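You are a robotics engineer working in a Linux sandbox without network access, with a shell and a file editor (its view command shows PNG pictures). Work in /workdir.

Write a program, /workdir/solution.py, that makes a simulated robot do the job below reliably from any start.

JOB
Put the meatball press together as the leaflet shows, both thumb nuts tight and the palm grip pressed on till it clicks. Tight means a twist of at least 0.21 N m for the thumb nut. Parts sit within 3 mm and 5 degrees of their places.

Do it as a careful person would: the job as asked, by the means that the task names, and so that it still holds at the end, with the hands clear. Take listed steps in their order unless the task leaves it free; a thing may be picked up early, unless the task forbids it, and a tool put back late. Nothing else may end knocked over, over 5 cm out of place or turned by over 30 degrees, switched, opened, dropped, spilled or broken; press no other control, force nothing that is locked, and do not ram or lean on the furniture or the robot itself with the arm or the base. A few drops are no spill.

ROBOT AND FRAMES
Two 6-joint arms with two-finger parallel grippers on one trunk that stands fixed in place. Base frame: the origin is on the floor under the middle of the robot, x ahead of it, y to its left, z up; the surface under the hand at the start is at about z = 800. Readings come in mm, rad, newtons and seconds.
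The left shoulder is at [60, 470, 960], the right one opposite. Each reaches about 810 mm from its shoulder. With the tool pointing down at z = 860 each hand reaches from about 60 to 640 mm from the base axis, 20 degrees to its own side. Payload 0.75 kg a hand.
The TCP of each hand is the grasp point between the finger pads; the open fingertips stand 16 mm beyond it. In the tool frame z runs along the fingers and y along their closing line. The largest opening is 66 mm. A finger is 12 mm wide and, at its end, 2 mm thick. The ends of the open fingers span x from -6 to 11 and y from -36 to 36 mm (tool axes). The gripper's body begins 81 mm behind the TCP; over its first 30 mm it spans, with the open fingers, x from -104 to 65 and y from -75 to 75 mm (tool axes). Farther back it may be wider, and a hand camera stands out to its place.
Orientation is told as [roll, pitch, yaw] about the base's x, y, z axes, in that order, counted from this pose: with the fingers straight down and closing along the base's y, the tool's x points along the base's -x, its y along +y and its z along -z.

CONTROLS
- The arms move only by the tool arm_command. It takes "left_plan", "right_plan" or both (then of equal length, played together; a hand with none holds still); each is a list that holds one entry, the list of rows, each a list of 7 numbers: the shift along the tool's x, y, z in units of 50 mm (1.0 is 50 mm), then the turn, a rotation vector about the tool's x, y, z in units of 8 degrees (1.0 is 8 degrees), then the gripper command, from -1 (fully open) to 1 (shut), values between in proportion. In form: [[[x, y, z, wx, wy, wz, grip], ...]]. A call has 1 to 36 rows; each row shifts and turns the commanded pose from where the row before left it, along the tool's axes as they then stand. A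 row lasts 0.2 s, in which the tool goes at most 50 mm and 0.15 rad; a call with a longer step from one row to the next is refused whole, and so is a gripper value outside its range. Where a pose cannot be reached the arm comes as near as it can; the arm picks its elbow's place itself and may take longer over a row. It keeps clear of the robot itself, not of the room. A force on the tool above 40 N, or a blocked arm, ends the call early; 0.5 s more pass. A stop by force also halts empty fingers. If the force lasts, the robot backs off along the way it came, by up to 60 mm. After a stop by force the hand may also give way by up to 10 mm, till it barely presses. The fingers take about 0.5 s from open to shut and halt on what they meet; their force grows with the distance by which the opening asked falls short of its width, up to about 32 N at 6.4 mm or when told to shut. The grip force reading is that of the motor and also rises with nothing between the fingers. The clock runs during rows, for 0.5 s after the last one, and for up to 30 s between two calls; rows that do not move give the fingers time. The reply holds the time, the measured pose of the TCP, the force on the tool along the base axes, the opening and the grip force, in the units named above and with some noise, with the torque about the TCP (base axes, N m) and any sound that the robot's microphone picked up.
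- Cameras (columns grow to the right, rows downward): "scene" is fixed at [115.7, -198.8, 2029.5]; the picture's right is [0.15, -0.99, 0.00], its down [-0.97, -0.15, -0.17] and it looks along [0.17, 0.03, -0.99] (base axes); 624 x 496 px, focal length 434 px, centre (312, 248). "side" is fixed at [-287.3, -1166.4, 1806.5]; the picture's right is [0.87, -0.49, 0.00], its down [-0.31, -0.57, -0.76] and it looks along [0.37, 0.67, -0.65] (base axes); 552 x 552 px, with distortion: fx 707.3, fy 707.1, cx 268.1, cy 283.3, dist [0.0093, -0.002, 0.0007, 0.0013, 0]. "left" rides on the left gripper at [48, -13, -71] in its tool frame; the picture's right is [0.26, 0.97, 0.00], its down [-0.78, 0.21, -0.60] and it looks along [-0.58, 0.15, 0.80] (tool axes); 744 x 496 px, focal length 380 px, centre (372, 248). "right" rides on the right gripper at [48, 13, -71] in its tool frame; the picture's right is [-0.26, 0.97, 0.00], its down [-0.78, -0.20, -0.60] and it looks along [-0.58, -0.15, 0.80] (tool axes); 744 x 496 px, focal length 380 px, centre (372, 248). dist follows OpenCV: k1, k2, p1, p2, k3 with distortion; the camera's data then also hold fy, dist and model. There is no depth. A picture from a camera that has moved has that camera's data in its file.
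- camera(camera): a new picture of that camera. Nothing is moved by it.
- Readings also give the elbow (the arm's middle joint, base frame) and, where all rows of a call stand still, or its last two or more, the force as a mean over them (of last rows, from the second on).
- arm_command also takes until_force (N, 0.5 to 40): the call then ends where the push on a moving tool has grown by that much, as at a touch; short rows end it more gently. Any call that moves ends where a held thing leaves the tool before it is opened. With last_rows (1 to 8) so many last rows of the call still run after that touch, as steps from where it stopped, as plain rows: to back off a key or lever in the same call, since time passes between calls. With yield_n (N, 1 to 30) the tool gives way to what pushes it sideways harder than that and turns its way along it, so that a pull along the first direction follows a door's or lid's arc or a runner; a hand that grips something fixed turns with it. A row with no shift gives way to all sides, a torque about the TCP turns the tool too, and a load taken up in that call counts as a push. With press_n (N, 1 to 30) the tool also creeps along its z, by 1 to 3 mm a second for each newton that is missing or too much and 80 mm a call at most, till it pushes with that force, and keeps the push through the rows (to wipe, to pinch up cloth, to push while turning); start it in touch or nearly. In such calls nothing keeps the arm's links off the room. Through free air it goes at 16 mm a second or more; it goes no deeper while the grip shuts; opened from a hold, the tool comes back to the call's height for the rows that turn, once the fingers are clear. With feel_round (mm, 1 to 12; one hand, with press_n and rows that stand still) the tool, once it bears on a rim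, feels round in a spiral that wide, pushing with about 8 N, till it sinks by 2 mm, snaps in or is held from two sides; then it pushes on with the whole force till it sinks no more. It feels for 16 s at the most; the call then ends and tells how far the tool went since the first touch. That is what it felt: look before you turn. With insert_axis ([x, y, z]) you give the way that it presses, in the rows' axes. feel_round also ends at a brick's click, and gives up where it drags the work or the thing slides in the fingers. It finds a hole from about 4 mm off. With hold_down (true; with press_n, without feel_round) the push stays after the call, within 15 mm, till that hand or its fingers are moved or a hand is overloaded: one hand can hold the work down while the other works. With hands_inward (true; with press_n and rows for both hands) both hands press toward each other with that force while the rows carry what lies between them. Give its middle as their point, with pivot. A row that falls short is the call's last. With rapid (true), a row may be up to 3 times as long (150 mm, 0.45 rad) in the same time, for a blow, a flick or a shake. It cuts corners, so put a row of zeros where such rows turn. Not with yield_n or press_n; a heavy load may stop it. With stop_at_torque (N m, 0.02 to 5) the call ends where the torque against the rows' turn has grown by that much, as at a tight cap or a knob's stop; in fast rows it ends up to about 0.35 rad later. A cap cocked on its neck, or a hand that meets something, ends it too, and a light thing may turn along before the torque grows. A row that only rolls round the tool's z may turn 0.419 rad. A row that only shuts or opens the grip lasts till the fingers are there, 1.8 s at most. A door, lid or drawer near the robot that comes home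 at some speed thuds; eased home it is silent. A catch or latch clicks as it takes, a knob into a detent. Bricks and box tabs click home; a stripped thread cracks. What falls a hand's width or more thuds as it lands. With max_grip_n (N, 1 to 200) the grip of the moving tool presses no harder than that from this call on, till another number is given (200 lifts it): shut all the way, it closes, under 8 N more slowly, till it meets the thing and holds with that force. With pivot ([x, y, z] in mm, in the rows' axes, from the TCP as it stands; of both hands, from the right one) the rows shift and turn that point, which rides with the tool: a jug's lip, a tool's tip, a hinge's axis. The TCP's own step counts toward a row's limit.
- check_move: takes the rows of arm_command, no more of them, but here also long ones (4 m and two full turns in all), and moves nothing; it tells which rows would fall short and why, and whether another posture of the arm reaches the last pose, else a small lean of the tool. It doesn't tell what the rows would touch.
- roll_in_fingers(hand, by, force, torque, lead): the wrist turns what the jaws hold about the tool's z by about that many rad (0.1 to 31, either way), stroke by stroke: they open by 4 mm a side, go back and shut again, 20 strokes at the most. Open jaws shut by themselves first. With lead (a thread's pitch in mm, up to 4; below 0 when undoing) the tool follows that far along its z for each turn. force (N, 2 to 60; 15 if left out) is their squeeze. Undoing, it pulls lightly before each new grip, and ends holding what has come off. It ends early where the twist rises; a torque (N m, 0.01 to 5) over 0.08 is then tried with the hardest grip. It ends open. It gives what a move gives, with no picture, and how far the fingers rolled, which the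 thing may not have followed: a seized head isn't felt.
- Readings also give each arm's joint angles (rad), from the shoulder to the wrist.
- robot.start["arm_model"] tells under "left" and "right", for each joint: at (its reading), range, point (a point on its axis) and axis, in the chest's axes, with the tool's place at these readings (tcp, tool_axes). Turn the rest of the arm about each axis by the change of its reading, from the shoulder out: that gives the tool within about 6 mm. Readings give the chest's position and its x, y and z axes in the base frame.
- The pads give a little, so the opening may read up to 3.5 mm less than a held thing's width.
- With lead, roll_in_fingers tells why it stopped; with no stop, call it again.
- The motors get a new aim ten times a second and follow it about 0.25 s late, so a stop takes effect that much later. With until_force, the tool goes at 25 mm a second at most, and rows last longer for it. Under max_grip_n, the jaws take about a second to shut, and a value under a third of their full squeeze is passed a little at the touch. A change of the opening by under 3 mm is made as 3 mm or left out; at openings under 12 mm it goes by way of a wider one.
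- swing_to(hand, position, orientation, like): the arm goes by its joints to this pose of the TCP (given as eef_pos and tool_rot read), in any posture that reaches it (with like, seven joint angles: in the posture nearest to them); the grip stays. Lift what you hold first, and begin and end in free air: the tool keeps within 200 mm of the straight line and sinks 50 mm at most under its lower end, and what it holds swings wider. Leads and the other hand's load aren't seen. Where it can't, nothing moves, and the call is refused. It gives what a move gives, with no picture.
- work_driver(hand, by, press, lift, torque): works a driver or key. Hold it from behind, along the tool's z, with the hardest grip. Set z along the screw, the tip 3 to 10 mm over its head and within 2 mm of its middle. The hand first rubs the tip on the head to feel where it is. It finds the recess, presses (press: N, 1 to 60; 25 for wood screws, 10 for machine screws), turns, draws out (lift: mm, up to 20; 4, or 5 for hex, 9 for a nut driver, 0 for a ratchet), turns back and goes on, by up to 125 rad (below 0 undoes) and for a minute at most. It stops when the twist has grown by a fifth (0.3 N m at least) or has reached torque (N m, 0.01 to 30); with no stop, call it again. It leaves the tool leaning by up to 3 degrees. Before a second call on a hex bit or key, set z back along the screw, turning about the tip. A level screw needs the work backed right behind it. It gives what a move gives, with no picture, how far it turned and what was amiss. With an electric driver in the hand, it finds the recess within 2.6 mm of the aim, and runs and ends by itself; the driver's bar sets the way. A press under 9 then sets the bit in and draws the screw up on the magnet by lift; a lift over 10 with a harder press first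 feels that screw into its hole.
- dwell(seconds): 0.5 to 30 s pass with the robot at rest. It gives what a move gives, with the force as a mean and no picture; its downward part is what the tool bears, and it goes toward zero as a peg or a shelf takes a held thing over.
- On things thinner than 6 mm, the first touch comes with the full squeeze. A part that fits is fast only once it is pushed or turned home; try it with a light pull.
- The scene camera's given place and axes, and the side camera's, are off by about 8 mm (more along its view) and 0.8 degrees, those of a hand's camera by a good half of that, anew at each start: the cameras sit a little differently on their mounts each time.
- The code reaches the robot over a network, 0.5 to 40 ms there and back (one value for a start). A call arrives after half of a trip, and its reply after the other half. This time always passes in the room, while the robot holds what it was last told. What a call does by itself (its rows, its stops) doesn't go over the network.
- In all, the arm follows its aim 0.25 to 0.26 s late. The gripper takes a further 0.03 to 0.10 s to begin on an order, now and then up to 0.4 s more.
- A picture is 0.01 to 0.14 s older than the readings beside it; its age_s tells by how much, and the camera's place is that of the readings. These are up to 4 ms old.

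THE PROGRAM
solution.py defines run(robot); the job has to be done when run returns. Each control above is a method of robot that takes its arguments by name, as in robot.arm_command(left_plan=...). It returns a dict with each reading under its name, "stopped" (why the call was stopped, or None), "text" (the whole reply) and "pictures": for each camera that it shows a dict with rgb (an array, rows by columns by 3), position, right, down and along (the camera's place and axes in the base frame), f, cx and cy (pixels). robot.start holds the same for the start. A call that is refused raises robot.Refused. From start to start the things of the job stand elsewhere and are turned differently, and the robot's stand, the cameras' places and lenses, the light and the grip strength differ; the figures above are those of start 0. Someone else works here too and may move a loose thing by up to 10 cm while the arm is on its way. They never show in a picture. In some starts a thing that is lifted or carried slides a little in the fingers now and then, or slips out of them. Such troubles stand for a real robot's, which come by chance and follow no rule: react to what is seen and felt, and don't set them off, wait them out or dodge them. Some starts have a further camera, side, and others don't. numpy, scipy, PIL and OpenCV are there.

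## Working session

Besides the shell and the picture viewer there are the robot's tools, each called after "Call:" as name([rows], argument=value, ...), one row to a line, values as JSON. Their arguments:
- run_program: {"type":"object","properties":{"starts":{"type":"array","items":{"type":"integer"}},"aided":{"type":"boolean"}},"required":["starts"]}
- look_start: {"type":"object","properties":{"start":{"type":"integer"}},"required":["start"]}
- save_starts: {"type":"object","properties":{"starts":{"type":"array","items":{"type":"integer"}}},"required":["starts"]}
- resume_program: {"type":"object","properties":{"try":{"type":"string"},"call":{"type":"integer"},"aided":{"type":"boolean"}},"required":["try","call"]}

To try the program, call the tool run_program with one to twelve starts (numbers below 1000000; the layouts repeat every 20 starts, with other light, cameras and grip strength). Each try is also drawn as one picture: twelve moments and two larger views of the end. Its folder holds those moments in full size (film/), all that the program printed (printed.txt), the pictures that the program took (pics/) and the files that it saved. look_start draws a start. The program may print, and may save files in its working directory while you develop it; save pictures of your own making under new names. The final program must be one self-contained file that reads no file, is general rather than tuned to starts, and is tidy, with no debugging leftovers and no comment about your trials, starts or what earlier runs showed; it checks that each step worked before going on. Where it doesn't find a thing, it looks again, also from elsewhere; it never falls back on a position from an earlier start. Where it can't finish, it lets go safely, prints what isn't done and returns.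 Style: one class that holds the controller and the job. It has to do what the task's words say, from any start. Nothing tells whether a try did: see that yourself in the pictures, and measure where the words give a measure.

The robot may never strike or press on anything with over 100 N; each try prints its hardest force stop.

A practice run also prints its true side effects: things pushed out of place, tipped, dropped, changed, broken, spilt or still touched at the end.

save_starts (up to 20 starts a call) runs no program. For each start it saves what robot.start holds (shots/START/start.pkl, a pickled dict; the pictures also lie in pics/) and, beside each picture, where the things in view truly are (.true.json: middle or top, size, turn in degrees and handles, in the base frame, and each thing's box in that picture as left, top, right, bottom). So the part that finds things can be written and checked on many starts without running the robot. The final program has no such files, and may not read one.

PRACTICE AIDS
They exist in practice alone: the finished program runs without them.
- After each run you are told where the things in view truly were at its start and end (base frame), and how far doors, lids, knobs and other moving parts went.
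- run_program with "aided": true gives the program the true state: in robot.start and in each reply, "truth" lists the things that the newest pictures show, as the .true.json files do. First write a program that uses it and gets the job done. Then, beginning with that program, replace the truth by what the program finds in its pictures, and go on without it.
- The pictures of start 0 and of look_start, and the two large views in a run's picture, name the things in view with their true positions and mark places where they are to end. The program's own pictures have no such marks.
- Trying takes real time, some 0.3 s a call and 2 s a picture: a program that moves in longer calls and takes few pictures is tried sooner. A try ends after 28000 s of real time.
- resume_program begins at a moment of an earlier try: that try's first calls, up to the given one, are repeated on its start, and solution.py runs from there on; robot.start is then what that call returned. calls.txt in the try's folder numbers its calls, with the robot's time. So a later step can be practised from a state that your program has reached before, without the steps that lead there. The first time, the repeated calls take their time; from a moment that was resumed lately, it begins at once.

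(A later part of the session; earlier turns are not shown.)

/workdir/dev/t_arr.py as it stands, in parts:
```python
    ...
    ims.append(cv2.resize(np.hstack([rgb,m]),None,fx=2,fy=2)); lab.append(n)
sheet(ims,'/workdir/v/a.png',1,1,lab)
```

Call:
run_program(starts=[231,217,218,219,220,221])

```text
start 231: the program ran to its end; ended at 1908 s after 1081 calls; force stops 0; side effects: none; picture: runs/041_start231/film.png
truly, at the start (base frame, mm): catch cup middle [448.0, 358.0, 827.0], turned -90.0 degrees; cradle plate middle [460.0, 217.0, 824.0], turned -90.0 degrees; brass die middle [375.0, -220.0, 822.0], turned 56.0 degrees; seal ring middle [448.0, -223.0, 819.0], turned -90.0 degrees; press barrel middle [450.0, -349.0, 838.0], turned -150.0 degrees; press plunger middle [390.0, -153.0, 863.0], turned 0.0 degrees; bridge bar middle [384.0, 217.0, 822.0], turned -90.0 degrees; short spacer middle [280.0, 140.0, 826.0], turned -97.0 degrees; long spacer middle [374.0, 330.0, 848.0], turned -23.0 degrees; short spacer middle [315.0, 193.0, 835.0], turned -176.0 degrees; long spacer middle [309.0, 331.0, 848.0], turned -113.0 degrees; thumb nut middle [518.0, -40.0, 807.0], turned -153.0 degrees; thumb nut middle [315.0, -267.0, 816.0], turned 3.0 degrees; palm grip middle [348.0, -336.0, 825.0], turned -90.0 degrees; press base middle [398.0, 12.0, 902.0], turned -90.0 degrees; draining board middle [398.0, 12.0, 812.0], turned -90.0 degrees
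truly, at the end (base frame, mm): catch cup middle [397.0, 13.0, 847.0], turned 25.0 degrees; cradle plate middle [398.0, 12.0, 888.0], turned -90.0 degrees; brass die middle [398.0, 13.0, 902.0], turned -78.0 degrees; seal ring middle [380.0, 17.0, 908.0], turned -115.0 degrees; press barrel middle [450.0, -349.0, 838.0], turned -150.0 degrees; press plunger middle [390.0, -153.0, 863.0], turned 0.0 degrees; bridge bar middle [384.0, 217.0, 822.0], turned -90.0 degrees; short spacer middle [398.0, -50.0, 855.0], turned 148.0 degrees; long spacer middle [374.0, 330.0, 848.0], turned -23.0 degrees; short spacer middle [399.0, 74.0, 855.0], turned -154.0 degrees; long spacer middle [309.0, 331.0, 848.0], turned -113.0 degrees; thumb nut middle [518.0, -40.0, 807.0], turned -153.0 degrees; thumb nut middle [315.0, -267.0, 816.0], turned 3.0 degrees; palm grip middle [348.0, -336.0, 825.0], turned -90.0 degrees; meatball press leaflet middle [388.0, -618.0, 933.0], turned -89.0 degrees
Trouble: the right arm was stopped: stopped in row 21 (right hand): the held thing left the tool; the commanded pose is now the measured one
Trouble: not found: seal ring
Trouble: not found: seal ring
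Trouble: not found: seal ring
Trouble: not found: seal ring
Trouble: not found: seal ring
Trouble: not found: seal ring
Trouble: not found: seal ring
Trouble: not found: seal ring
Trouble: not found: seal ring
Trouble: not found: seal ring
Trouble: not found: seal ring
Giving up: a step went wrong 12 times
Not done: fitting the seal ring, fitting the barrel, fitting the plunger, fitting the long spacer, fitting the long spacer, fitting the bridge bar, fitting the thumb nut, fitting the thumb nut, fitting the palm grip, tightening the thumb nuts

start 217: the program ran to its end; ended at 2023 s after 1281 calls; force stops 0; side effects: none; picture: runs/041_start217/film.png
truly, at the start (base frame, mm): catch cup middle [398.0, 358.0, 827.0], turned -90.0 degrees; cradle plate middle [410.0, 217.0, 824.0], turned -90.0 degrees; brass die middle [398.0, -138.0, 822.0], turned -90.0 degrees; seal ring middle [398.0, -223.0, 819.0], turned -90.0 degrees; press barrel middle [399.0, -334.0, 838.0], turned 79.0 degrees; press plunger middle [304.0, -156.0, 863.0], turned -171.0 degrees; bridge bar middle [334.0, 217.0, 822.0], turned -90.0 degrees; short spacer middle [229.0, 147.0, 826.0], turned 112.0 degrees; long spacer middle [292.0, 159.0, 848.0], turned -36.0 degrees; short spacer middle [439.0, 102.0, 835.0], turned -167.0 degrees; long spacer middle [435.0, 40.0, 848.0], turned -163.0 degrees; thumb nut middle [439.0, -49.0, 816.0], turned -58.0 degrees; thumb nut middle [329.0, -229.0, 816.0], turned 157.0 degrees; palm grip middle [288.0, -309.0, 825.0], turned -145.0 degrees; press base middle [348.0, 12.0, 902.0], turned -90.0 degrees; draining board middle [348.0, 12.0, 812.0], turned -90.0 degrees
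truly, at the end (base frame, mm): catch cup middle [349.0, 13.0, 847.0], turned -171.0 degrees; cradle plate middle [348.0, 11.0, 888.0], turned -90.0 degrees; brass die middle [349.0, 12.0, 902.0], turned 144.0 degrees; seal ring middle [350.0, 11.0, 906.0], turned -108.0 degrees; press barrel middle [350.0, 12.0, 938.0], turned 160.0 degrees; press plunger middle [350.0, 11.0, 970.0], turned -165.0 degrees; bridge bar middle [350.0, 11.0, 973.0], turned -91.0 degrees; short spacer middle [350.0, 73.0, 855.0], turned 41.0 degrees; long spacer middle [349.0, -50.0, 928.0], turned -40.0 degrees; short spacer middle [349.0, -50.0, 855.0], turned -57.0 degrees; long spacer middle [350.0, 73.0, 928.0], turned -54.0 degrees; thumb nut middle [349.0, -50.0, 985.0], turned -141.0 degrees; thumb nut middle [349.0, 74.0, 985.0], turned 30.0 degrees; palm grip middle [350.0, 11.0, 1026.0], turned -13.0 degrees; meatball press leaflet middle [358.0, -611.0, 933.0], turned -91.0 degrees
truly, parts that move: tare key slides from 0 (shut) to 1 (open) mm: -0 at the start, -0 to -0 on the way, -0 at the end
The press is put together.

start 218: the program ran to its end; ended at 2107 s after 1290 calls; force stops 0; side effects: none; picture: runs/041_start218/film.png
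truly, at the start (base frame, mm): catch cup middle [427.0, 364.0, 827.0], turned 86.0 degrees; cradle plate middle [460.0, 217.0, 824.0], turned -90.0 degrees; brass die middle [448.0, -138.0, 822.0], turned -90.0 degrees; seal ring middle [448.0, -223.0, 819.0], turned -90.0 degrees; press barrel middle [429.0, -312.0, 838.0], turned 167.0 degrees; press plunger middle [341.0, -123.0, 863.0], turned 127.0 degrees; bridge bar middle [384.0, 217.0, 822.0], turned -90.0 degrees; short spacer middle [308.0, 60.0, 835.0], turned 109.0 degrees; long spacer middle [516.0, 170.0, 839.0], turned 169.0 degrees; short spacer middle [308.0, 148.0, 835.0], turned -122.0 degrees; long spacer middle [497.0, 412.0, 839.0], turned 115.0 degrees; thumb nut middle [316.0, -236.0, 816.0], turned -172.0 degrees; thumb nut middle [281.0, -150.0, 810.0], turned 76.0 degrees; palm grip middle [321.0, -318.0, 825.0], turned -173.0 degrees; press base middle [398.0, 12.0, 902.0], turned -90.0 degrees; draining board middle [398.0, 12.0, 812.0], turned -90.0 degrees
truly, at the end (base frame, mm): catch cup middle [398.0, 12.0, 847.0], turned 2.0 degrees; cradle plate middle [398.0, 12.0, 888.0], turned -90.0 degrees; brass die middle [399.0, 13.0, 902.0], turned 142.0 degrees; seal ring middle [398.0, 13.0, 906.0], turned -111.0 degrees; press barrel middle [399.0, 14.0, 938.0], turned -114.0 degrees; press plunger middle [400.0, 14.0, 970.0], turned 136.0 degrees; bridge bar middle [399.0, 13.0, 973.0], turned -90.0 degrees; short spacer middle [398.0, -50.0, 855.0], turned 100.0 degrees; long spacer middle [398.0, -50.0, 928.0], turned -103.0 degrees; short spacer middle [398.0, 75.0, 855.0], turned 75.0 degrees; long spacer middle [398.0, 75.0, 928.0], turned 4.0 degrees; thumb nut middle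 [398.0, 74.0, 985.0], turned -75.0 degrees; thumb nut middle [399.0, -50.0, 985.0], turned -71.0 degrees; palm grip middle [400.0, 14.0, 1026.0], turned -76.0 degrees; meatball press leaflet middle [394.0, -613.0, 933.0], turned -94.0 degrees
truly, parts that move: power key slides from 0 (shut) to 1 (open) mm: -0 at the start, -0 to -0 on the way, -0 at the end
The press is put together.

start 219: the program ran to its end; ended at 2292 s after 1473 calls; force stops 0; side effects: none; picture: runs/041_start219/film.png
truly, at the start (base frame, mm): catch cup middle [548.0, 308.0, 827.0], turned -90.0 degrees; cradle plate middle [560.0, 167.0, 824.0], turned -90.0 degrees; brass die middle [506.0, -189.0, 822.0], turned 99.0 degrees; seal ring middle [548.0, -273.0, 819.0], turned -90.0 degrees; press barrel middle [565.0, -337.0, 838.0], turned 0.0 degrees; press plunger middle [448.0, -188.0, 863.0], turned -90.0 degrees; bridge bar middle [484.0, 167.0, 822.0], turned -90.0 degrees; short spacer middle [483.0, 281.0, 835.0], turned -61.0 degrees; long spacer middle [410.0, 49.0, 848.0], turned -67.0 degrees; short spacer middle [428.0, 242.0, 835.0], turned -116.0 degrees; long spacer middle [423.0, 291.0, 848.0], turned -69.0 degrees; thumb nut middle [456.0, -322.0, 816.0], turned 15.0 degrees; thumb nut middle [407.0, -133.0, 816.0], turned -25.0 degrees; palm grip middle [409.0, -398.0, 825.0], turned 52.0 degrees; press base middle [498.0, -38.0, 902.0], turned -90.0 degrees; draining board middle [498.0, -38.0, 812.0], turned -90.0 degrees
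truly, at the end (base frame, mm): catch cup middle [498.0, -36.0, 847.0], turned -1.0 degrees; cradle plate middle [498.0, -38.0, 888.0], turned -90.0 degrees; brass die middle [498.0, -37.0, 902.0], turned -8.0 degrees; seal ring middle [498.0, -38.0, 906.0], turned -23.0 degrees; press barrel middle [499.0, -37.0, 938.0], turned 63.0 degrees; press plunger middle [498.0, -37.0, 970.0], turned -15.0 degrees; bridge bar middle [498.0, -38.0, 973.0], turned -90.0 degrees; short spacer middle [499.0, 24.0, 855.0], turned -20.0 degrees; long spacer middle [498.0, -99.0, 928.0], turned -54.0 degrees; thumb nut middle [499.0, -100.0, 985.0], turned 45.0 degrees; thumb nut middle [498.0, 24.0, 985.0], turned -21.0 degrees; palm grip middle [498.0, -37.0, 1026.0], turned -175.0 degrees
The press is put together.

start 220: the program ran to its end; ended at 2044 s after 1253 calls; force stops 0; side effects: none; picture: runs/041_start220/film.png
truly, at the start (base frame, mm): catch cup middle [357.0, 371.0, 827.0], turned 151.0 degrees; cradle plate middle [463.0, 184.0, 821.0], turned 174.0 degrees; brass die middle [424.0, -114.0, 822.0], turned -161.0 degrees; seal ring middle [398.0, -223.0, 819.0], turned -90.0 degrees; press barrel middle [407.0, -288.0, 838.0], turned -177.0 degrees; press plunger middle [278.0, -150.0, 863.0], turned 158.0 degrees; bridge bar middle [334.0, 217.0, 822.0], turned -90.0 degrees; short spacer middle [283.0, 370.0, 835.0], turned 48.0 degrees; long spacer middle [233.0, 393.0, 839.0], turned 21.0 degrees; short spacer middle [257.0, 262.0, 835.0], turned 59.0 degrees; long spacer middle [264.0, 218.0, 848.0], turned -136.0 degrees; thumb nut middle [317.0, -242.0, 816.0], turned -47.0 degrees; thumb nut middle [258.0, -75.0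, 816.0], turned -69.0 degrees; palm grip middle [338.0, -354.0, 825.0], turned -45.0 degrees; press base middle [348.0, 12.0, 902.0], turned -90.0 degrees; draining board middle [348.0, 12.0, 812.0], turned -90.0 degrees
truly, at the end (base frame, mm): catch cup middle [349.0, 10.0, 847.0], turned 60.0 degrees; cradle plate middle [349.0, 11.0, 888.0], turned -91.0 degrees; brass die middle [349.0, 12.0, 902.0], turned 119.0 degrees; seal ring middle [350.0, 11.0, 906.0], turned -116.0 degrees; press barrel middle [350.0, 12.0, 938.0], turned -97.0 degrees; press plunger middle [350.0, 12.0, 970.0], turned 163.0 degrees; bridge bar middle [350.0, 10.0, 973.0], turned -90.0 degrees; short spacer middle [349.0, 74.0, 855.0], turned 112.0 degrees; long spacer middle [350.0, 73.0, 928.0], turned 91.0 degrees; short spacer middle [348.0, -51.0, 855.0], turned -170.0 degrees; long spacer middle [349.0, -51.0, 928.0], turned 163.0 degrees; thumb nut middle [349.0, -51.0, 985.0], turned -145.0 degrees; thumb nut middle [349.0, 73.0, 985.0], turned -129.0 degrees; palm grip middle [350.0, 12.0, 1026.0], turned 87.0 degrees; meatball press leaflet middle [353.0, -618.0, 933.0], turned -90.0 degrees; black meatball middle [537.0, 399.0, 815.0], turned -148.0 degrees
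The press is put together.

start 221: the program ran to its end; ended at 2194 s after 1401 calls; force stops 0; side effects: none; picture: runs/041_start221/film.png
truly, at the start (base frame, mm): catch cup middle [448.0, 408.0, 827.0], turned -90.0 degrees; cradle plate middle [460.0, 267.0, 824.0], turned -90.0 degrees; brass die middle [448.0, -88.0, 822.0], turned -90.0 degrees; seal ring middle [448.0, -173.0, 819.0], turned -90.0 degrees; press barrel middle [448.0, -263.0, 838.0], turned -90.0 degrees; press plunger middle [320.0, -126.0, 863.0], turned -19.0 degrees; bridge bar middle [384.0, 267.0, 822.0], turned -90.0 degrees; short spacer middle [281.0, 366.0, 826.0], turned 76.0 degrees; long spacer middle [387.0, 426.0, 848.0], turned -138.0 degrees; short spacer middle [384.0, 383.0, 835.0], turned -95.0 degrees; long spacer middle [331.0, 177.0, 848.0], turned -110.0 degrees; thumb nut middle [282.0, -190.0, 810.0], turned 32.0 degrees; thumb nut middle [348.0, -221.0, 816.0], turned -90.0 degrees; palm grip middle [388.0, -299.0, 825.0], turned -7.0 degrees; press base middle [398.0, 62.0, 902.0], turned -90.0 degrees; draining board middle [398.0, 62.0, 812.0], turned -90.0 degrees
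truly, at the end (base frame, mm): catch cup middle [416.0, 45.0, 847.0], turned 11.0 degrees; cradle plate middle [417.0, 44.0, 888.0], turned -107.0 degrees; brass die middle [417.0, 45.0, 902.0], turned 147.0 degrees; seal ring middle [417.0, 45.0, 906.0], turned 35.0 degrees; press barrel middle [418.0, 45.0, 938.0], turned -19.0 degrees; press plunger middle [417.0, 45.0, 970.0], turned -5.0 degrees; bridge bar middle [416.0, 45.0, 973.0], turned 73.0 degrees; short spacer middle [435.0, 104.0, 855.0], turned -161.0 degrees; long spacer middle [434.0, 104.0, 928.0], turned 9.0 degrees; short spacer middle [399.0, -15.0, 855.0], turned 168.0 degrees; long spacer middle [399.0, -16.0, 928.0], turned 174.0 degrees; thumb nut middle [399.0, -15.0, 985.0], turned -137.0 degrees; thumb nut middle [435.0, 103.0, 985.0], turned 17.0 degrees; palm grip middle [417.0, 45.0, 1026.0], turned 118.0 degrees; meatball press leaflet middle [409.0, -566.0, 933.0], turned -88.0 degrees
The press is put together.
```

```bash
cd /workdir/runs; ls 041_start231 041_start231/film; ls 041_start231/pics | wc -l; grep -n "left the tool" 041_start231/calls.txt | head; sed -n 1,3p 041_start231/calls.txt | cut -c1-200; ls 041_start221/film
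```

```text
041_start231:
calls.txt
film
film.png
pics
printed.txt
solution.py

041_start231/film:
00_0s.png
01_50s.png
02_152s.png
03_248s.png
04_387s.png
05_603s.png
06_854s.png
07_1022s.png
08_1197s.png
09_1431s.png
10_1663s.png
11_1908s.png
642
1 4.3 s arm_command
2 8.0 s arm_command
3 8.0 s camera
00_0s.png
01_48s.png
02_138s.png
03_219s.png
04_357s.png
05_556s.png
06_764s.png
07_1058s.png
08_1303s.png
09_1601s.png
10_1872s.png
11_2194s.png
```

View /workdir/runs/041_start221/film.png

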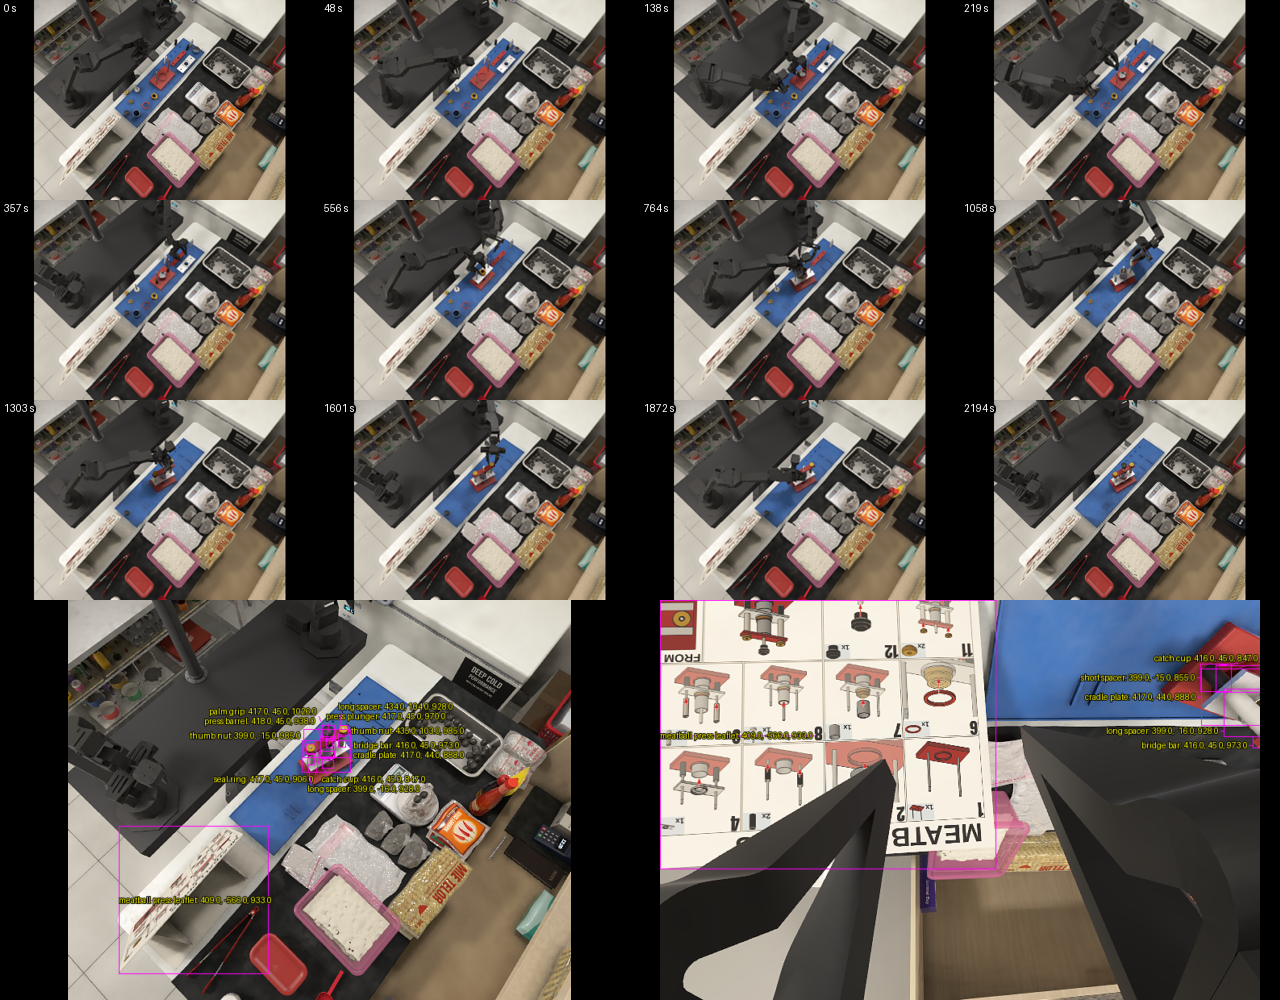

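```bash
cd /workdir/runs; python3 - <<'EOF'
import cv2,glob,numpy as np
fs=sorted(glob.glob('041_start221/film/*.png'))[6:]
ims=[]
for f in fs:
    im=cv2.imread(f); h,w=im.shape[:2]
    c=im[int(h*.2):int(h*.55),int(w*.38):int(w*.66)]
    c=cv2.resize(c,(400,400),interpolation=cv2.INTER_CUBIC); cv2.putText(c,f.split('_')[-1],(5,20),0,.7,(0,255,255),2); ims.append(c)
cv2.imwrite('/workdir/v/a.png',np.vstack([np.hstack(ims[:3]),np.hstack(ims[3:])]))
print(im.shape)
EOF
ls 041_start221/pics | tail -50 | tr '\n' ' '; grep camera 041_start221/calls.txt | tail -26 | tr '\n' ';'
```

```text
(400, 640, 3)
849_right.json 849_right.png 853_left.json 853_left.png 855_right.json 855_right.png 858_left.json 858_left.png 860_right.json 860_right.png 872_left.json 872_left.png 874_right.json 874_right.png 880_left.json 880_left.png 882_right.json 882_right.png 888_left.json 888_left.png 890_right.json 890_right.png 894_right.json 894_right.png 899_right.json 899_right.png 905_right.json 905_right.png 911_left.json 911_left.png 913_right.json 913_right.png 916_left.json 916_left.png 918_right.json 918_right.png 926_left.json 926_left.png 928_right.json 928_right.png 934_left.json 934_left.png 936_right.json 936_right.png 940_left.json 940_left.png 943_left.json 943_left.png 992_left.json 992_left.png 875 1327.0 s camera;881 1335.7 s camera;883 1337.0 s camera;887 1345.7 s camera;890 1348.5 s camera;938 1436.9 s camera;991 1529.4 s camera;1053 1632.5 s camera;1094 1706.1 s camera;1097 1709.2 s camera;1162 1812.4 s camera;1216 1906.2 s camera;1274 2003.4 s camera;1325 2085.6 s camera;1328 2088.6 s camera;1341 2109.7 s camera;1346 2114.8 s camera;1356 2125.0 s camera;1360 2142.3 s camera;1362 2143.7 s camera;1365 2148.5 s camera;1367 2149.6 s camera;1379 2163.7 s camera;1381 2164.9 s camera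;1397 2185.2 s camera;1399 2186.5 s camera;
```

View /workdir/v/a.png

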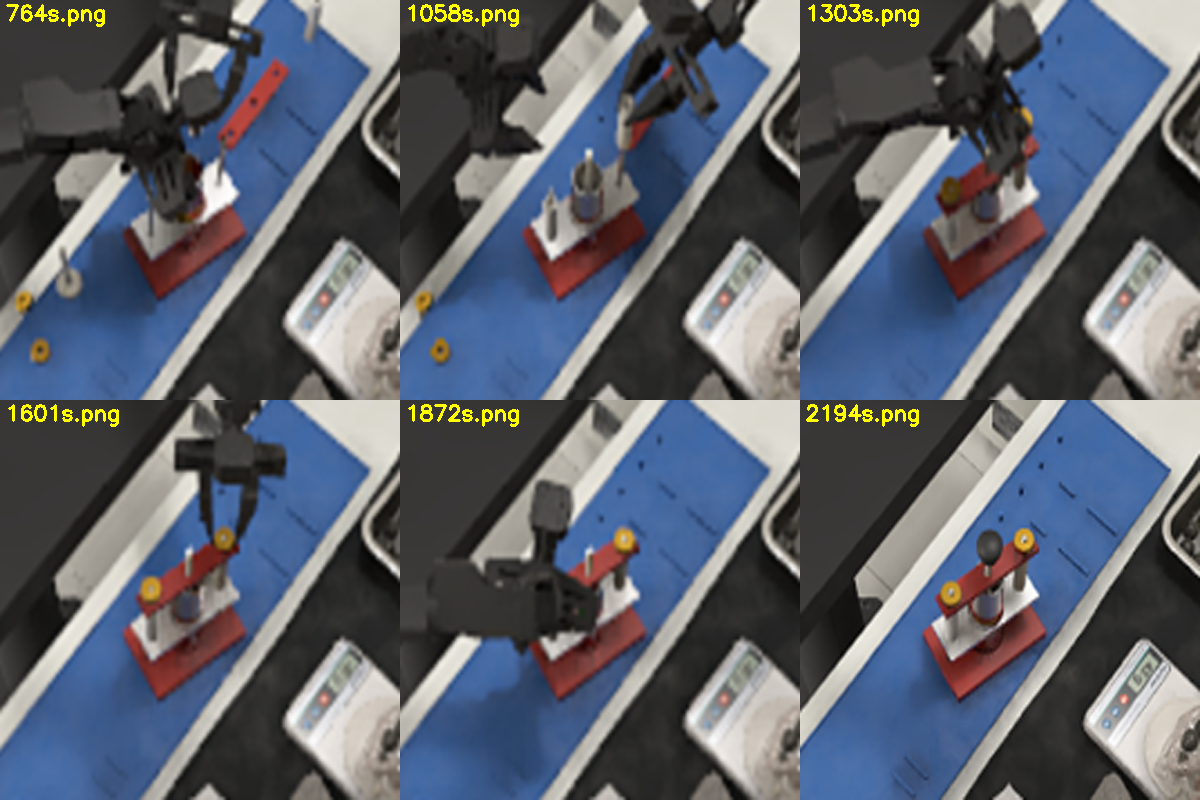

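```bash
cd /workdir/runs; python3 - <<'EOF'
import cv2,glob,numpy as np
fs=sorted(glob.glob('041_start221/film/*.png'))[:6]
ims=[]
for f in fs:
    im=cv2.imread(f); h,w=im.shape[:2]
    c=im[int(h*.2):int(h*.55),int(w*.38):int(w*.66)]
    c=cv2.resize(c,(400,400),interpolation=cv2.INTER_CUBIC); cv2.putText(c,f.split('_')[-1],(5,20),0,.7,(0,255,255),2); ims.append(c)
cv2.imwrite('/workdir/v/a.png',np.vstack([np.hstack(ims[:3]),np.hstack(ims[3:])]))
EOF
ls 041_start221/pics/*.png | xargs -n1 basename | sort -n | head -70 | tr '\n' ' '; echo; grep camera 041_start221/calls.txt | head -66 | sed 's/ s camera//' | tr '\n' ';'
```

```text
000_left.png 000_right.png 000_scene.png 000_side.png 004_scene.png 008_left.png 011_left.png 015_left.png 018_left.png 022_left.png 025_left.png 029_left.png 034_right.png 037_right.png 041_right.png 044_right.png 048_right.png 051_right.png 055_right.png 060_left.png 066_left.png 071_left.png 078_right.png 080_left.png 083_right.png 086_left.png 098_right.png 100_left.png 108_right.png 110_left.png 122_right.png 124_left.png 129_left.png 133_left.png 139_left.png 144_right.png 146_left.png 149_right.png 151_left.png 162_right.png 164_left.png 177_right.png 179_left.png 186_right.png 188_left.png 193_left.png 198_left.png 205_left.png 211_right.png 213_left.png 216_right.png 218_left.png 229_right.png 231_left.png 237_right.png 239_left.png 246_right.png 248_left.png 253_left.png 257_left.png 263_left.png 268_right.png 270_left.png 273_right.png 275_left.png 287_right.png 289_left.png 297_right.png 299_left.png 305_right.png 
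3 8.2;6 13.7;9 17.0;12 20.6;15 24.6;18 28.0;21 30.5;24 35.1;28 42.9;31 45.8;34 49.5;37 53.2;40 56.7;43 59.3;46 63.8;50 104.4;55 109.8;60 115.6;65 138.0;67 139.2;70 144.7;72 145.8;83 158.0;85 159.1;92 168.7;94 169.9;104 183.1;106 184.3;110 197.4;114 201.7;119 207.2;123 220.4;125 221.5;128 224.3;130 225.4;140 235.3;142 236.5;154 248.2;156 249.3;162 260.0;164 261.2;168 274.9;173 280.1;180 287.5;185 307.8;187 308.9;190 311.6;192 312.7;202 322.7;204 323.9;210 330.2;212 331.4;218 343.7;220 345.0;224 357.6;228 361.9;234 368.8;238 383.7;240 384.8;243 393.0;245 394.1;256 409.2;258 410.4;265 422.0;267 423.2;273 437.4;
```

View /workdir/v/a.png

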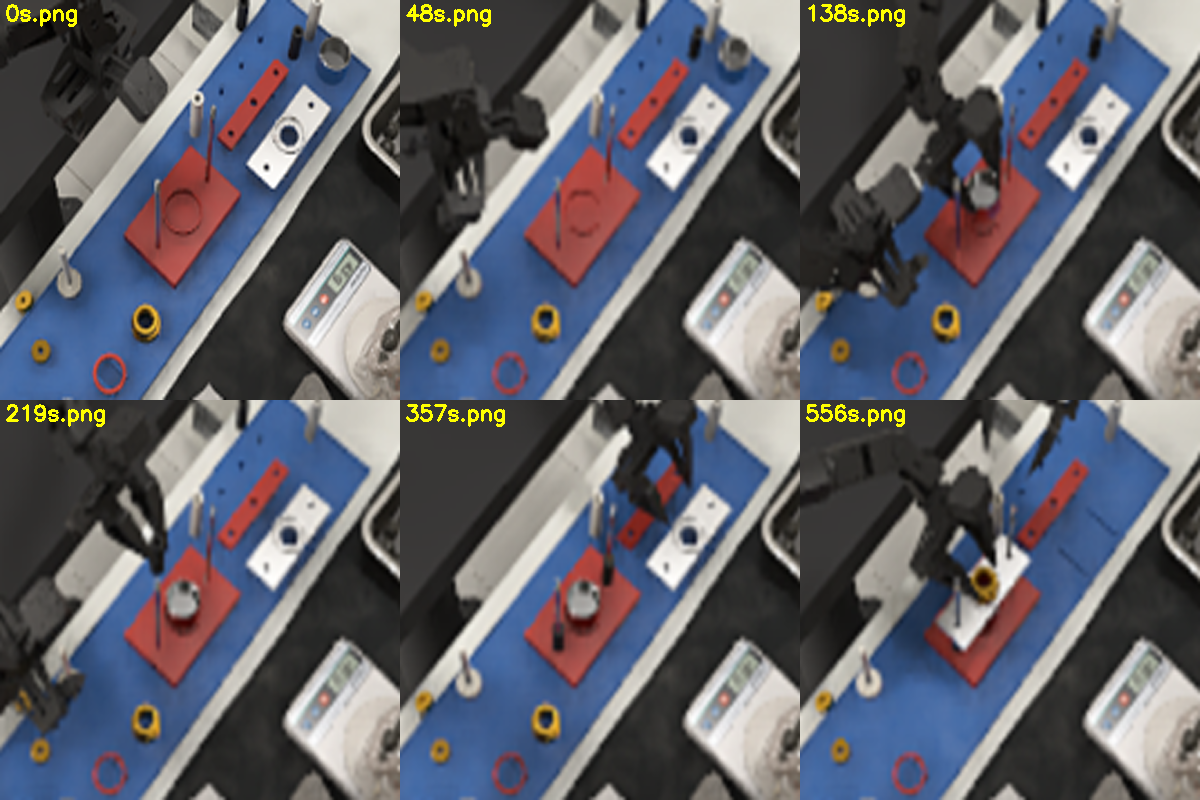

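```bash
cd /workdir/runs; cat > /workdir/dev/seq.py <<'EOF'
import cv2,glob,numpy as np,sys,os
d='/workdir/runs/'+sys.argv[1]; t0,t1=float(sys.argv[2]),float(sys.argv[3]); cols=int(sys.argv[4]) if len(sys.argv)>4 else 5; step=int(sys.argv[5]) if len(sys.argv)>5 else 1
cams=[l.split() for l in open(d+'/calls.txt') if 'camera' in l]
fs=sorted((f for f in glob.glob(d+'/pics/*.png') if not os.path.basename(f).startswith('000')),key=lambda f:int(os.path.basename(f).split('_')[0]))
assert len(fs)==len(cams),(len(fs),len(cams))
ims=[]; W=1500//cols
for c,f in list(zip(cams,fs)):
    if t0<=float(c[1])<=t1:
        im=cv2.imread(f); im=(255*(im/255.)**.8).astype(np.uint8); im=cv2.resize(im,(W,W*2//3),interpolation=cv2.INTER_AREA); cv2.putText(im,f'#{c[0]} {c[1]}s {os.path.basename(f)[:-4]}',(3,14),0,.45,(0,255,255),1); ims.append(im)
ims=ims[::step]
ims+=[ims[0]*0]*(-len(ims)%cols)
cv2.imwrite('/workdir/v/a.png',np.vstack([np.hstack(ims[i:i+cols]) for i in range(0,len(ims),cols)]))
EOF
python3 /workdir/dev/seq.py 041_start221 550 780 6
```

```text
(no output)
```

View /workdir/v/a.png

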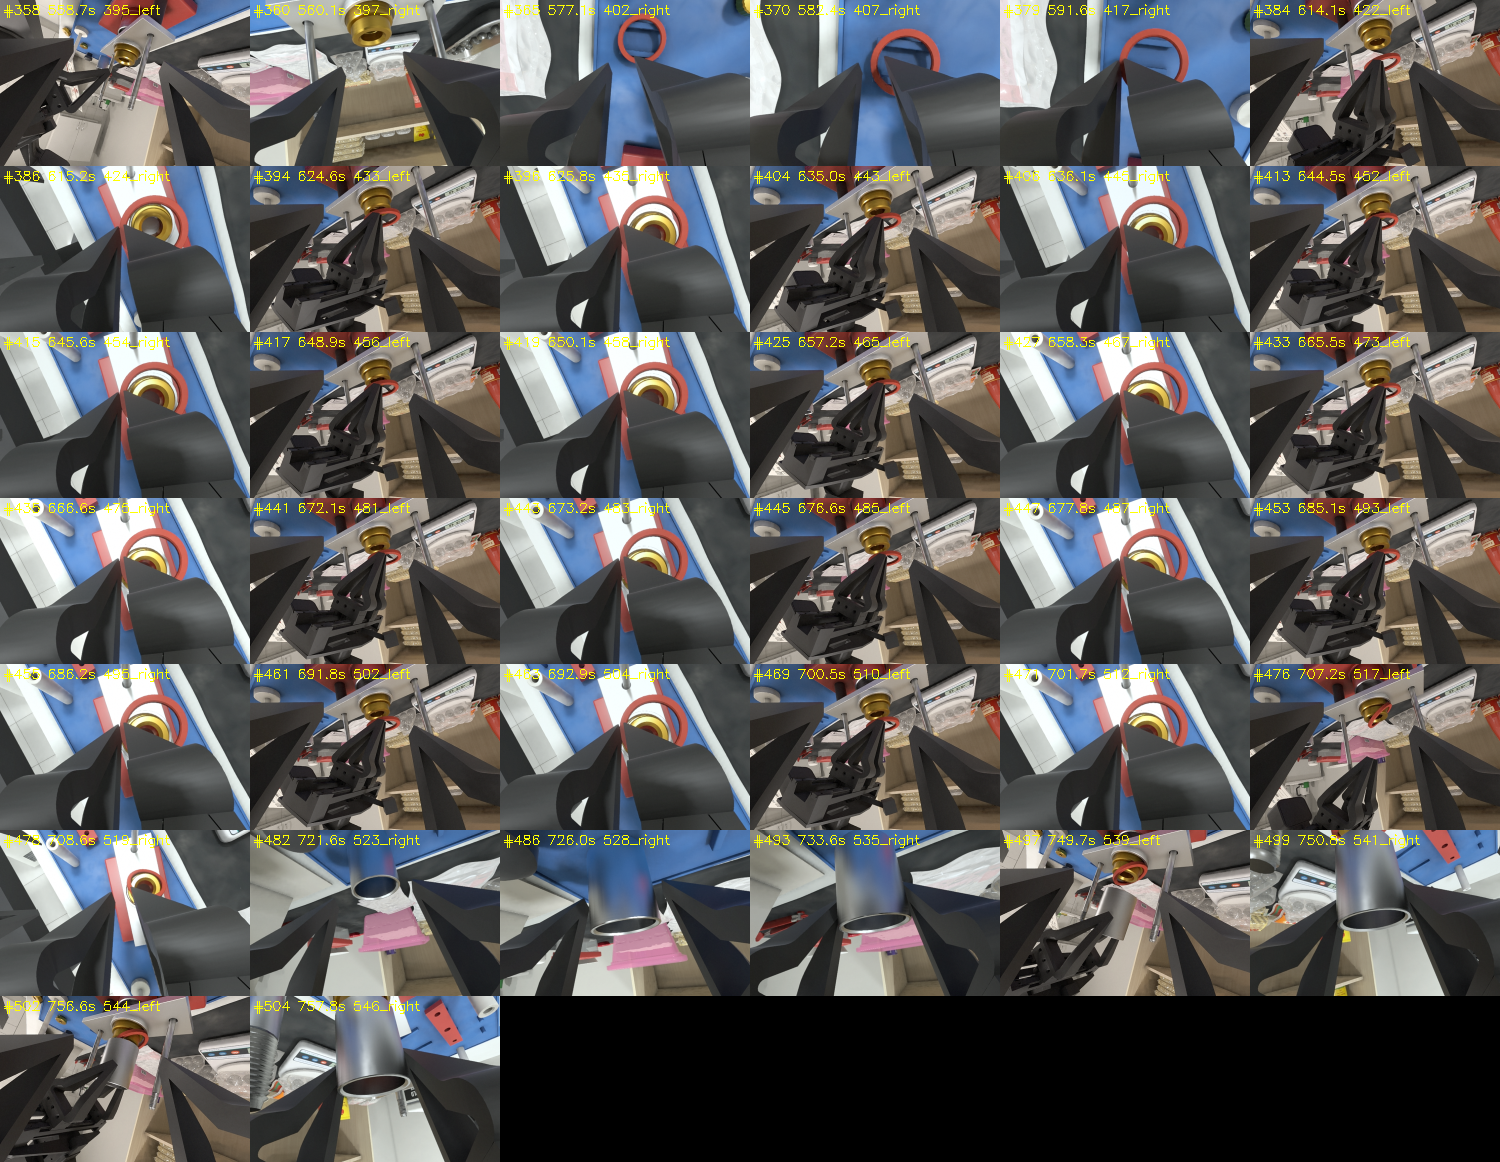

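```bash
cd /workdir/runs/041_start221/pics; python3 - <<'EOF'
import cv2,numpy as np
ims=[]
for n,c in [('422_left',(400,150)),('433_left',(400,150)),('443_left',(400,150)),('456_left',(400,150)),('473_left',(400,150)),('510_left',(400,150)),('517_left',(400,150)),('539_left',(400,130))]:
    im=cv2.imread(n+'.png'); im=(255*(im/255.)**.7).astype(np.uint8)
    im=cv2.resize(im[c[1]-90:c[1]+90,c[0]-90:c[0]+90],(375,375),interpolation=cv2.INTER_CUBIC)[::-1,::-1].copy(); cv2.putText(im,n,(3,14),0,.5,(0,255,255),1); ims.append(im)
cv2.imwrite('/workdir/v/a.png',np.vstack([np.hstack(ims[:4]),np.hstack(ims[4:])]))
EOF
cd /workdir/runs; for d in 03[67]_start* 033_start* 032_start*; do awk -v d=$d '/^== seal ring/{p=1;n=0} p&&/held/{n++} p&&/release at/{printf "%s %d; ", d, n; p=0}' $d/trace.txt; done
```

```text
036_start104 5; 036_start111 6; 037_start111 5; 037_start116 5; 037_start119 5; 037_start131 6; 037_start151 5; 037_start171 5; 033_start20 5; 033_start21 5; 033_start26 5; 033_start29 5; 032_start11 5; 032_start17 5; 032_start18 5; 032_start19 6; 032_start2 5; 032_start7 5; 
```

View /workdir/v/a.png

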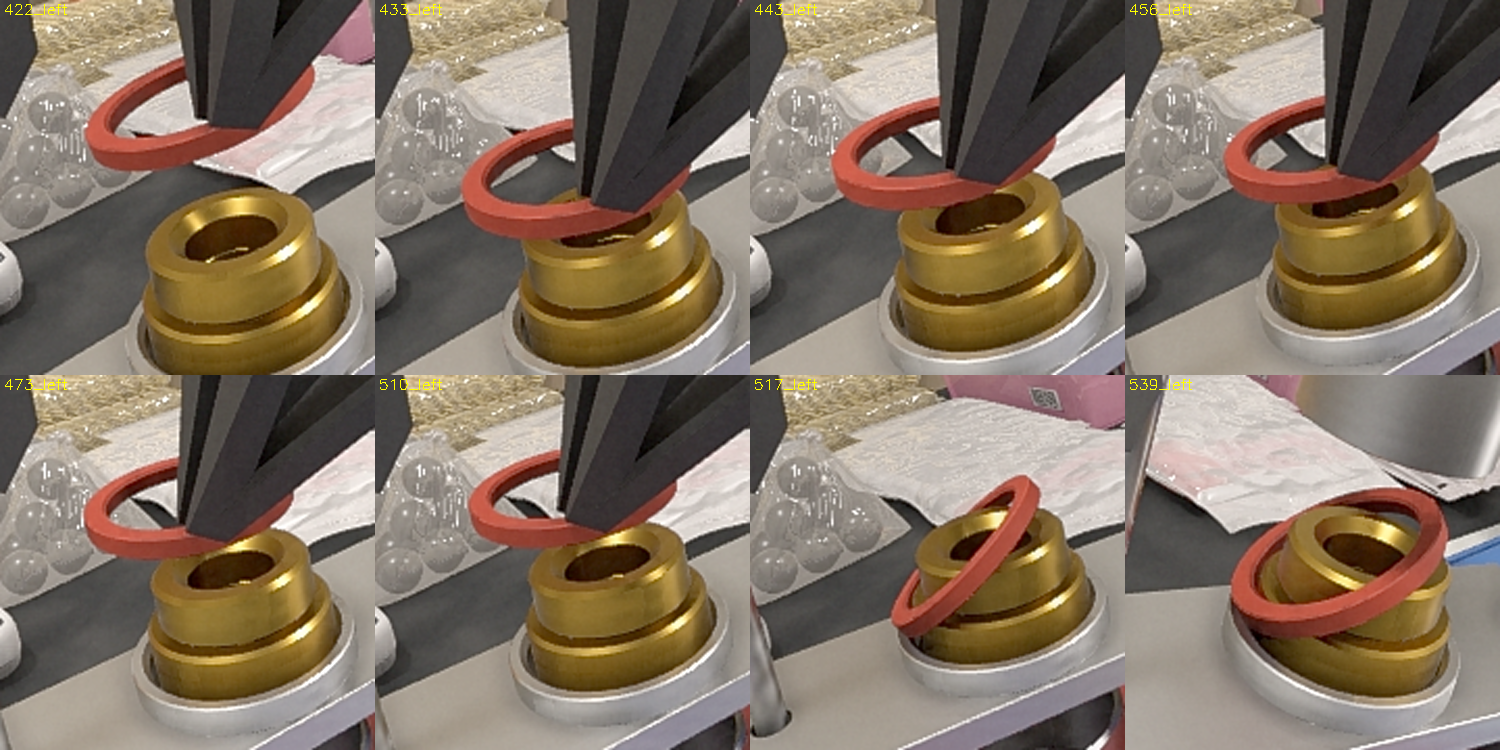

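```bash
cd /workdir/runs/041_start221/pics; python3 - <<'EOF'
import cv2,numpy as np
ims=[]
for n in ['422_left','443_left','510_left','424_right']:
    im=cv2.imread(n+'.png'); im=(255*(im/255.)**.6).astype(np.uint8)
    if 'left' in n: im=im[::-1,::-1].copy()
    cv2.putText(im,n,(3,14),0,.5,(0,255,255),1); ims.append(im)
cv2.imwrite('/workdir/v/a.png',np.vstack([np.hstack(ims[:2]),np.hstack(ims[2:])]))
EOF
cd /workdir/dev; sed -n 165,215p src/07_shapes.py
```

```text
    """Balls (x, y, z, radius in the tool frame) that cover a gripper and its wrist."""
    balls = []
    for z in (15, 12.5, 10, 7, 3.5, -.5, -5.5, -11.5, -19, -28, -38, -48, -58, -68):
        x0, x1, y0, y1 = (np.interp(-z, -FINGER[:, 0], column) for column in FINGER.T[1:])
        radius = (y1 - y0) / 2
        for x in np.linspace(x0 + .9 * radius, x1 - .9 * radius, 4):
            balls += [(x, side * (opening / 2 + y0 + radius), z, 1.1 * radius) for side in (-1, 1)]
    y = -13 * SIDE[hand]
    balls += [(x, along, -86.5, 15) for x in (-6, 12) for along in np.linspace(-64, 64, 11)]
    balls += [(54.5, y, -82, 16), (32, y / 2, -86, 9), (-9, 0, -108, 33), (-9, 0, -135, 35), (-8, 0, -165, 38),
              (-50, 0, -122, 17)]
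    balls += [(x, along, z, 19) for x, z in ((-96, -108), (-76, -118)) for along in (-9, 9)]
    return np.array(balls)


def solids(sort):
    """The pieces of a thing that take up room."""
    return [piece for piece in sort.shape if piece.form != 'bore']


def flipped(sort):
    """A part's pose upside down in the same room, in its own axes."""
    return 2 * sort.middle, spin(1, np.pi)


def thing_balls(sort):
    """Balls that cover a part, in its own axes."""
    balls = []
    for piece in solids(sort):
        radius = max(piece.half.min(), 4.)
        spread = np.maximum(piece.half - radius, 0)
        grid = np.meshgrid(*(np.linspace(-s, s, int(1 + np.ceil(s / max(radius, 7)) * 2)) for s in spread))
        points = np.stack(grid, -1).reshape(-1, 3)
        if piece.form == 'drum' and spread[0]:
            points[:, :2] /= np.maximum(np.hypot(*points.T[:2]) / spread[0], 1)[:, None]
        balls += [(*point, 1.25 * radius) for point in points + piece.centre]
    return np.array(balls)


def distance_to(piece, points):
    """How far points, given in a shape's axes, are outside one of its pieces."""
    out = np.abs(points - piece.centre.astype(points.dtype))
    if piece.form == 'drum':
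        out = np.stack([np.hypot(out[..., 0], out[..., 1]), out[..., 2]], -1)
    out -= piece.half[3 - out.shape[-1]:].astype(points.dtype)
    return np.sqrt((np.maximum(out, 0)**2).sum(-1)) + np.minimum(out.max(-1), 0)


def first_hit(pieces, eye, points, grow):
    """The share of the way from eye to each point at which the pieces, grown by that much, are met; inf if never."""
    rays = points - eye
```

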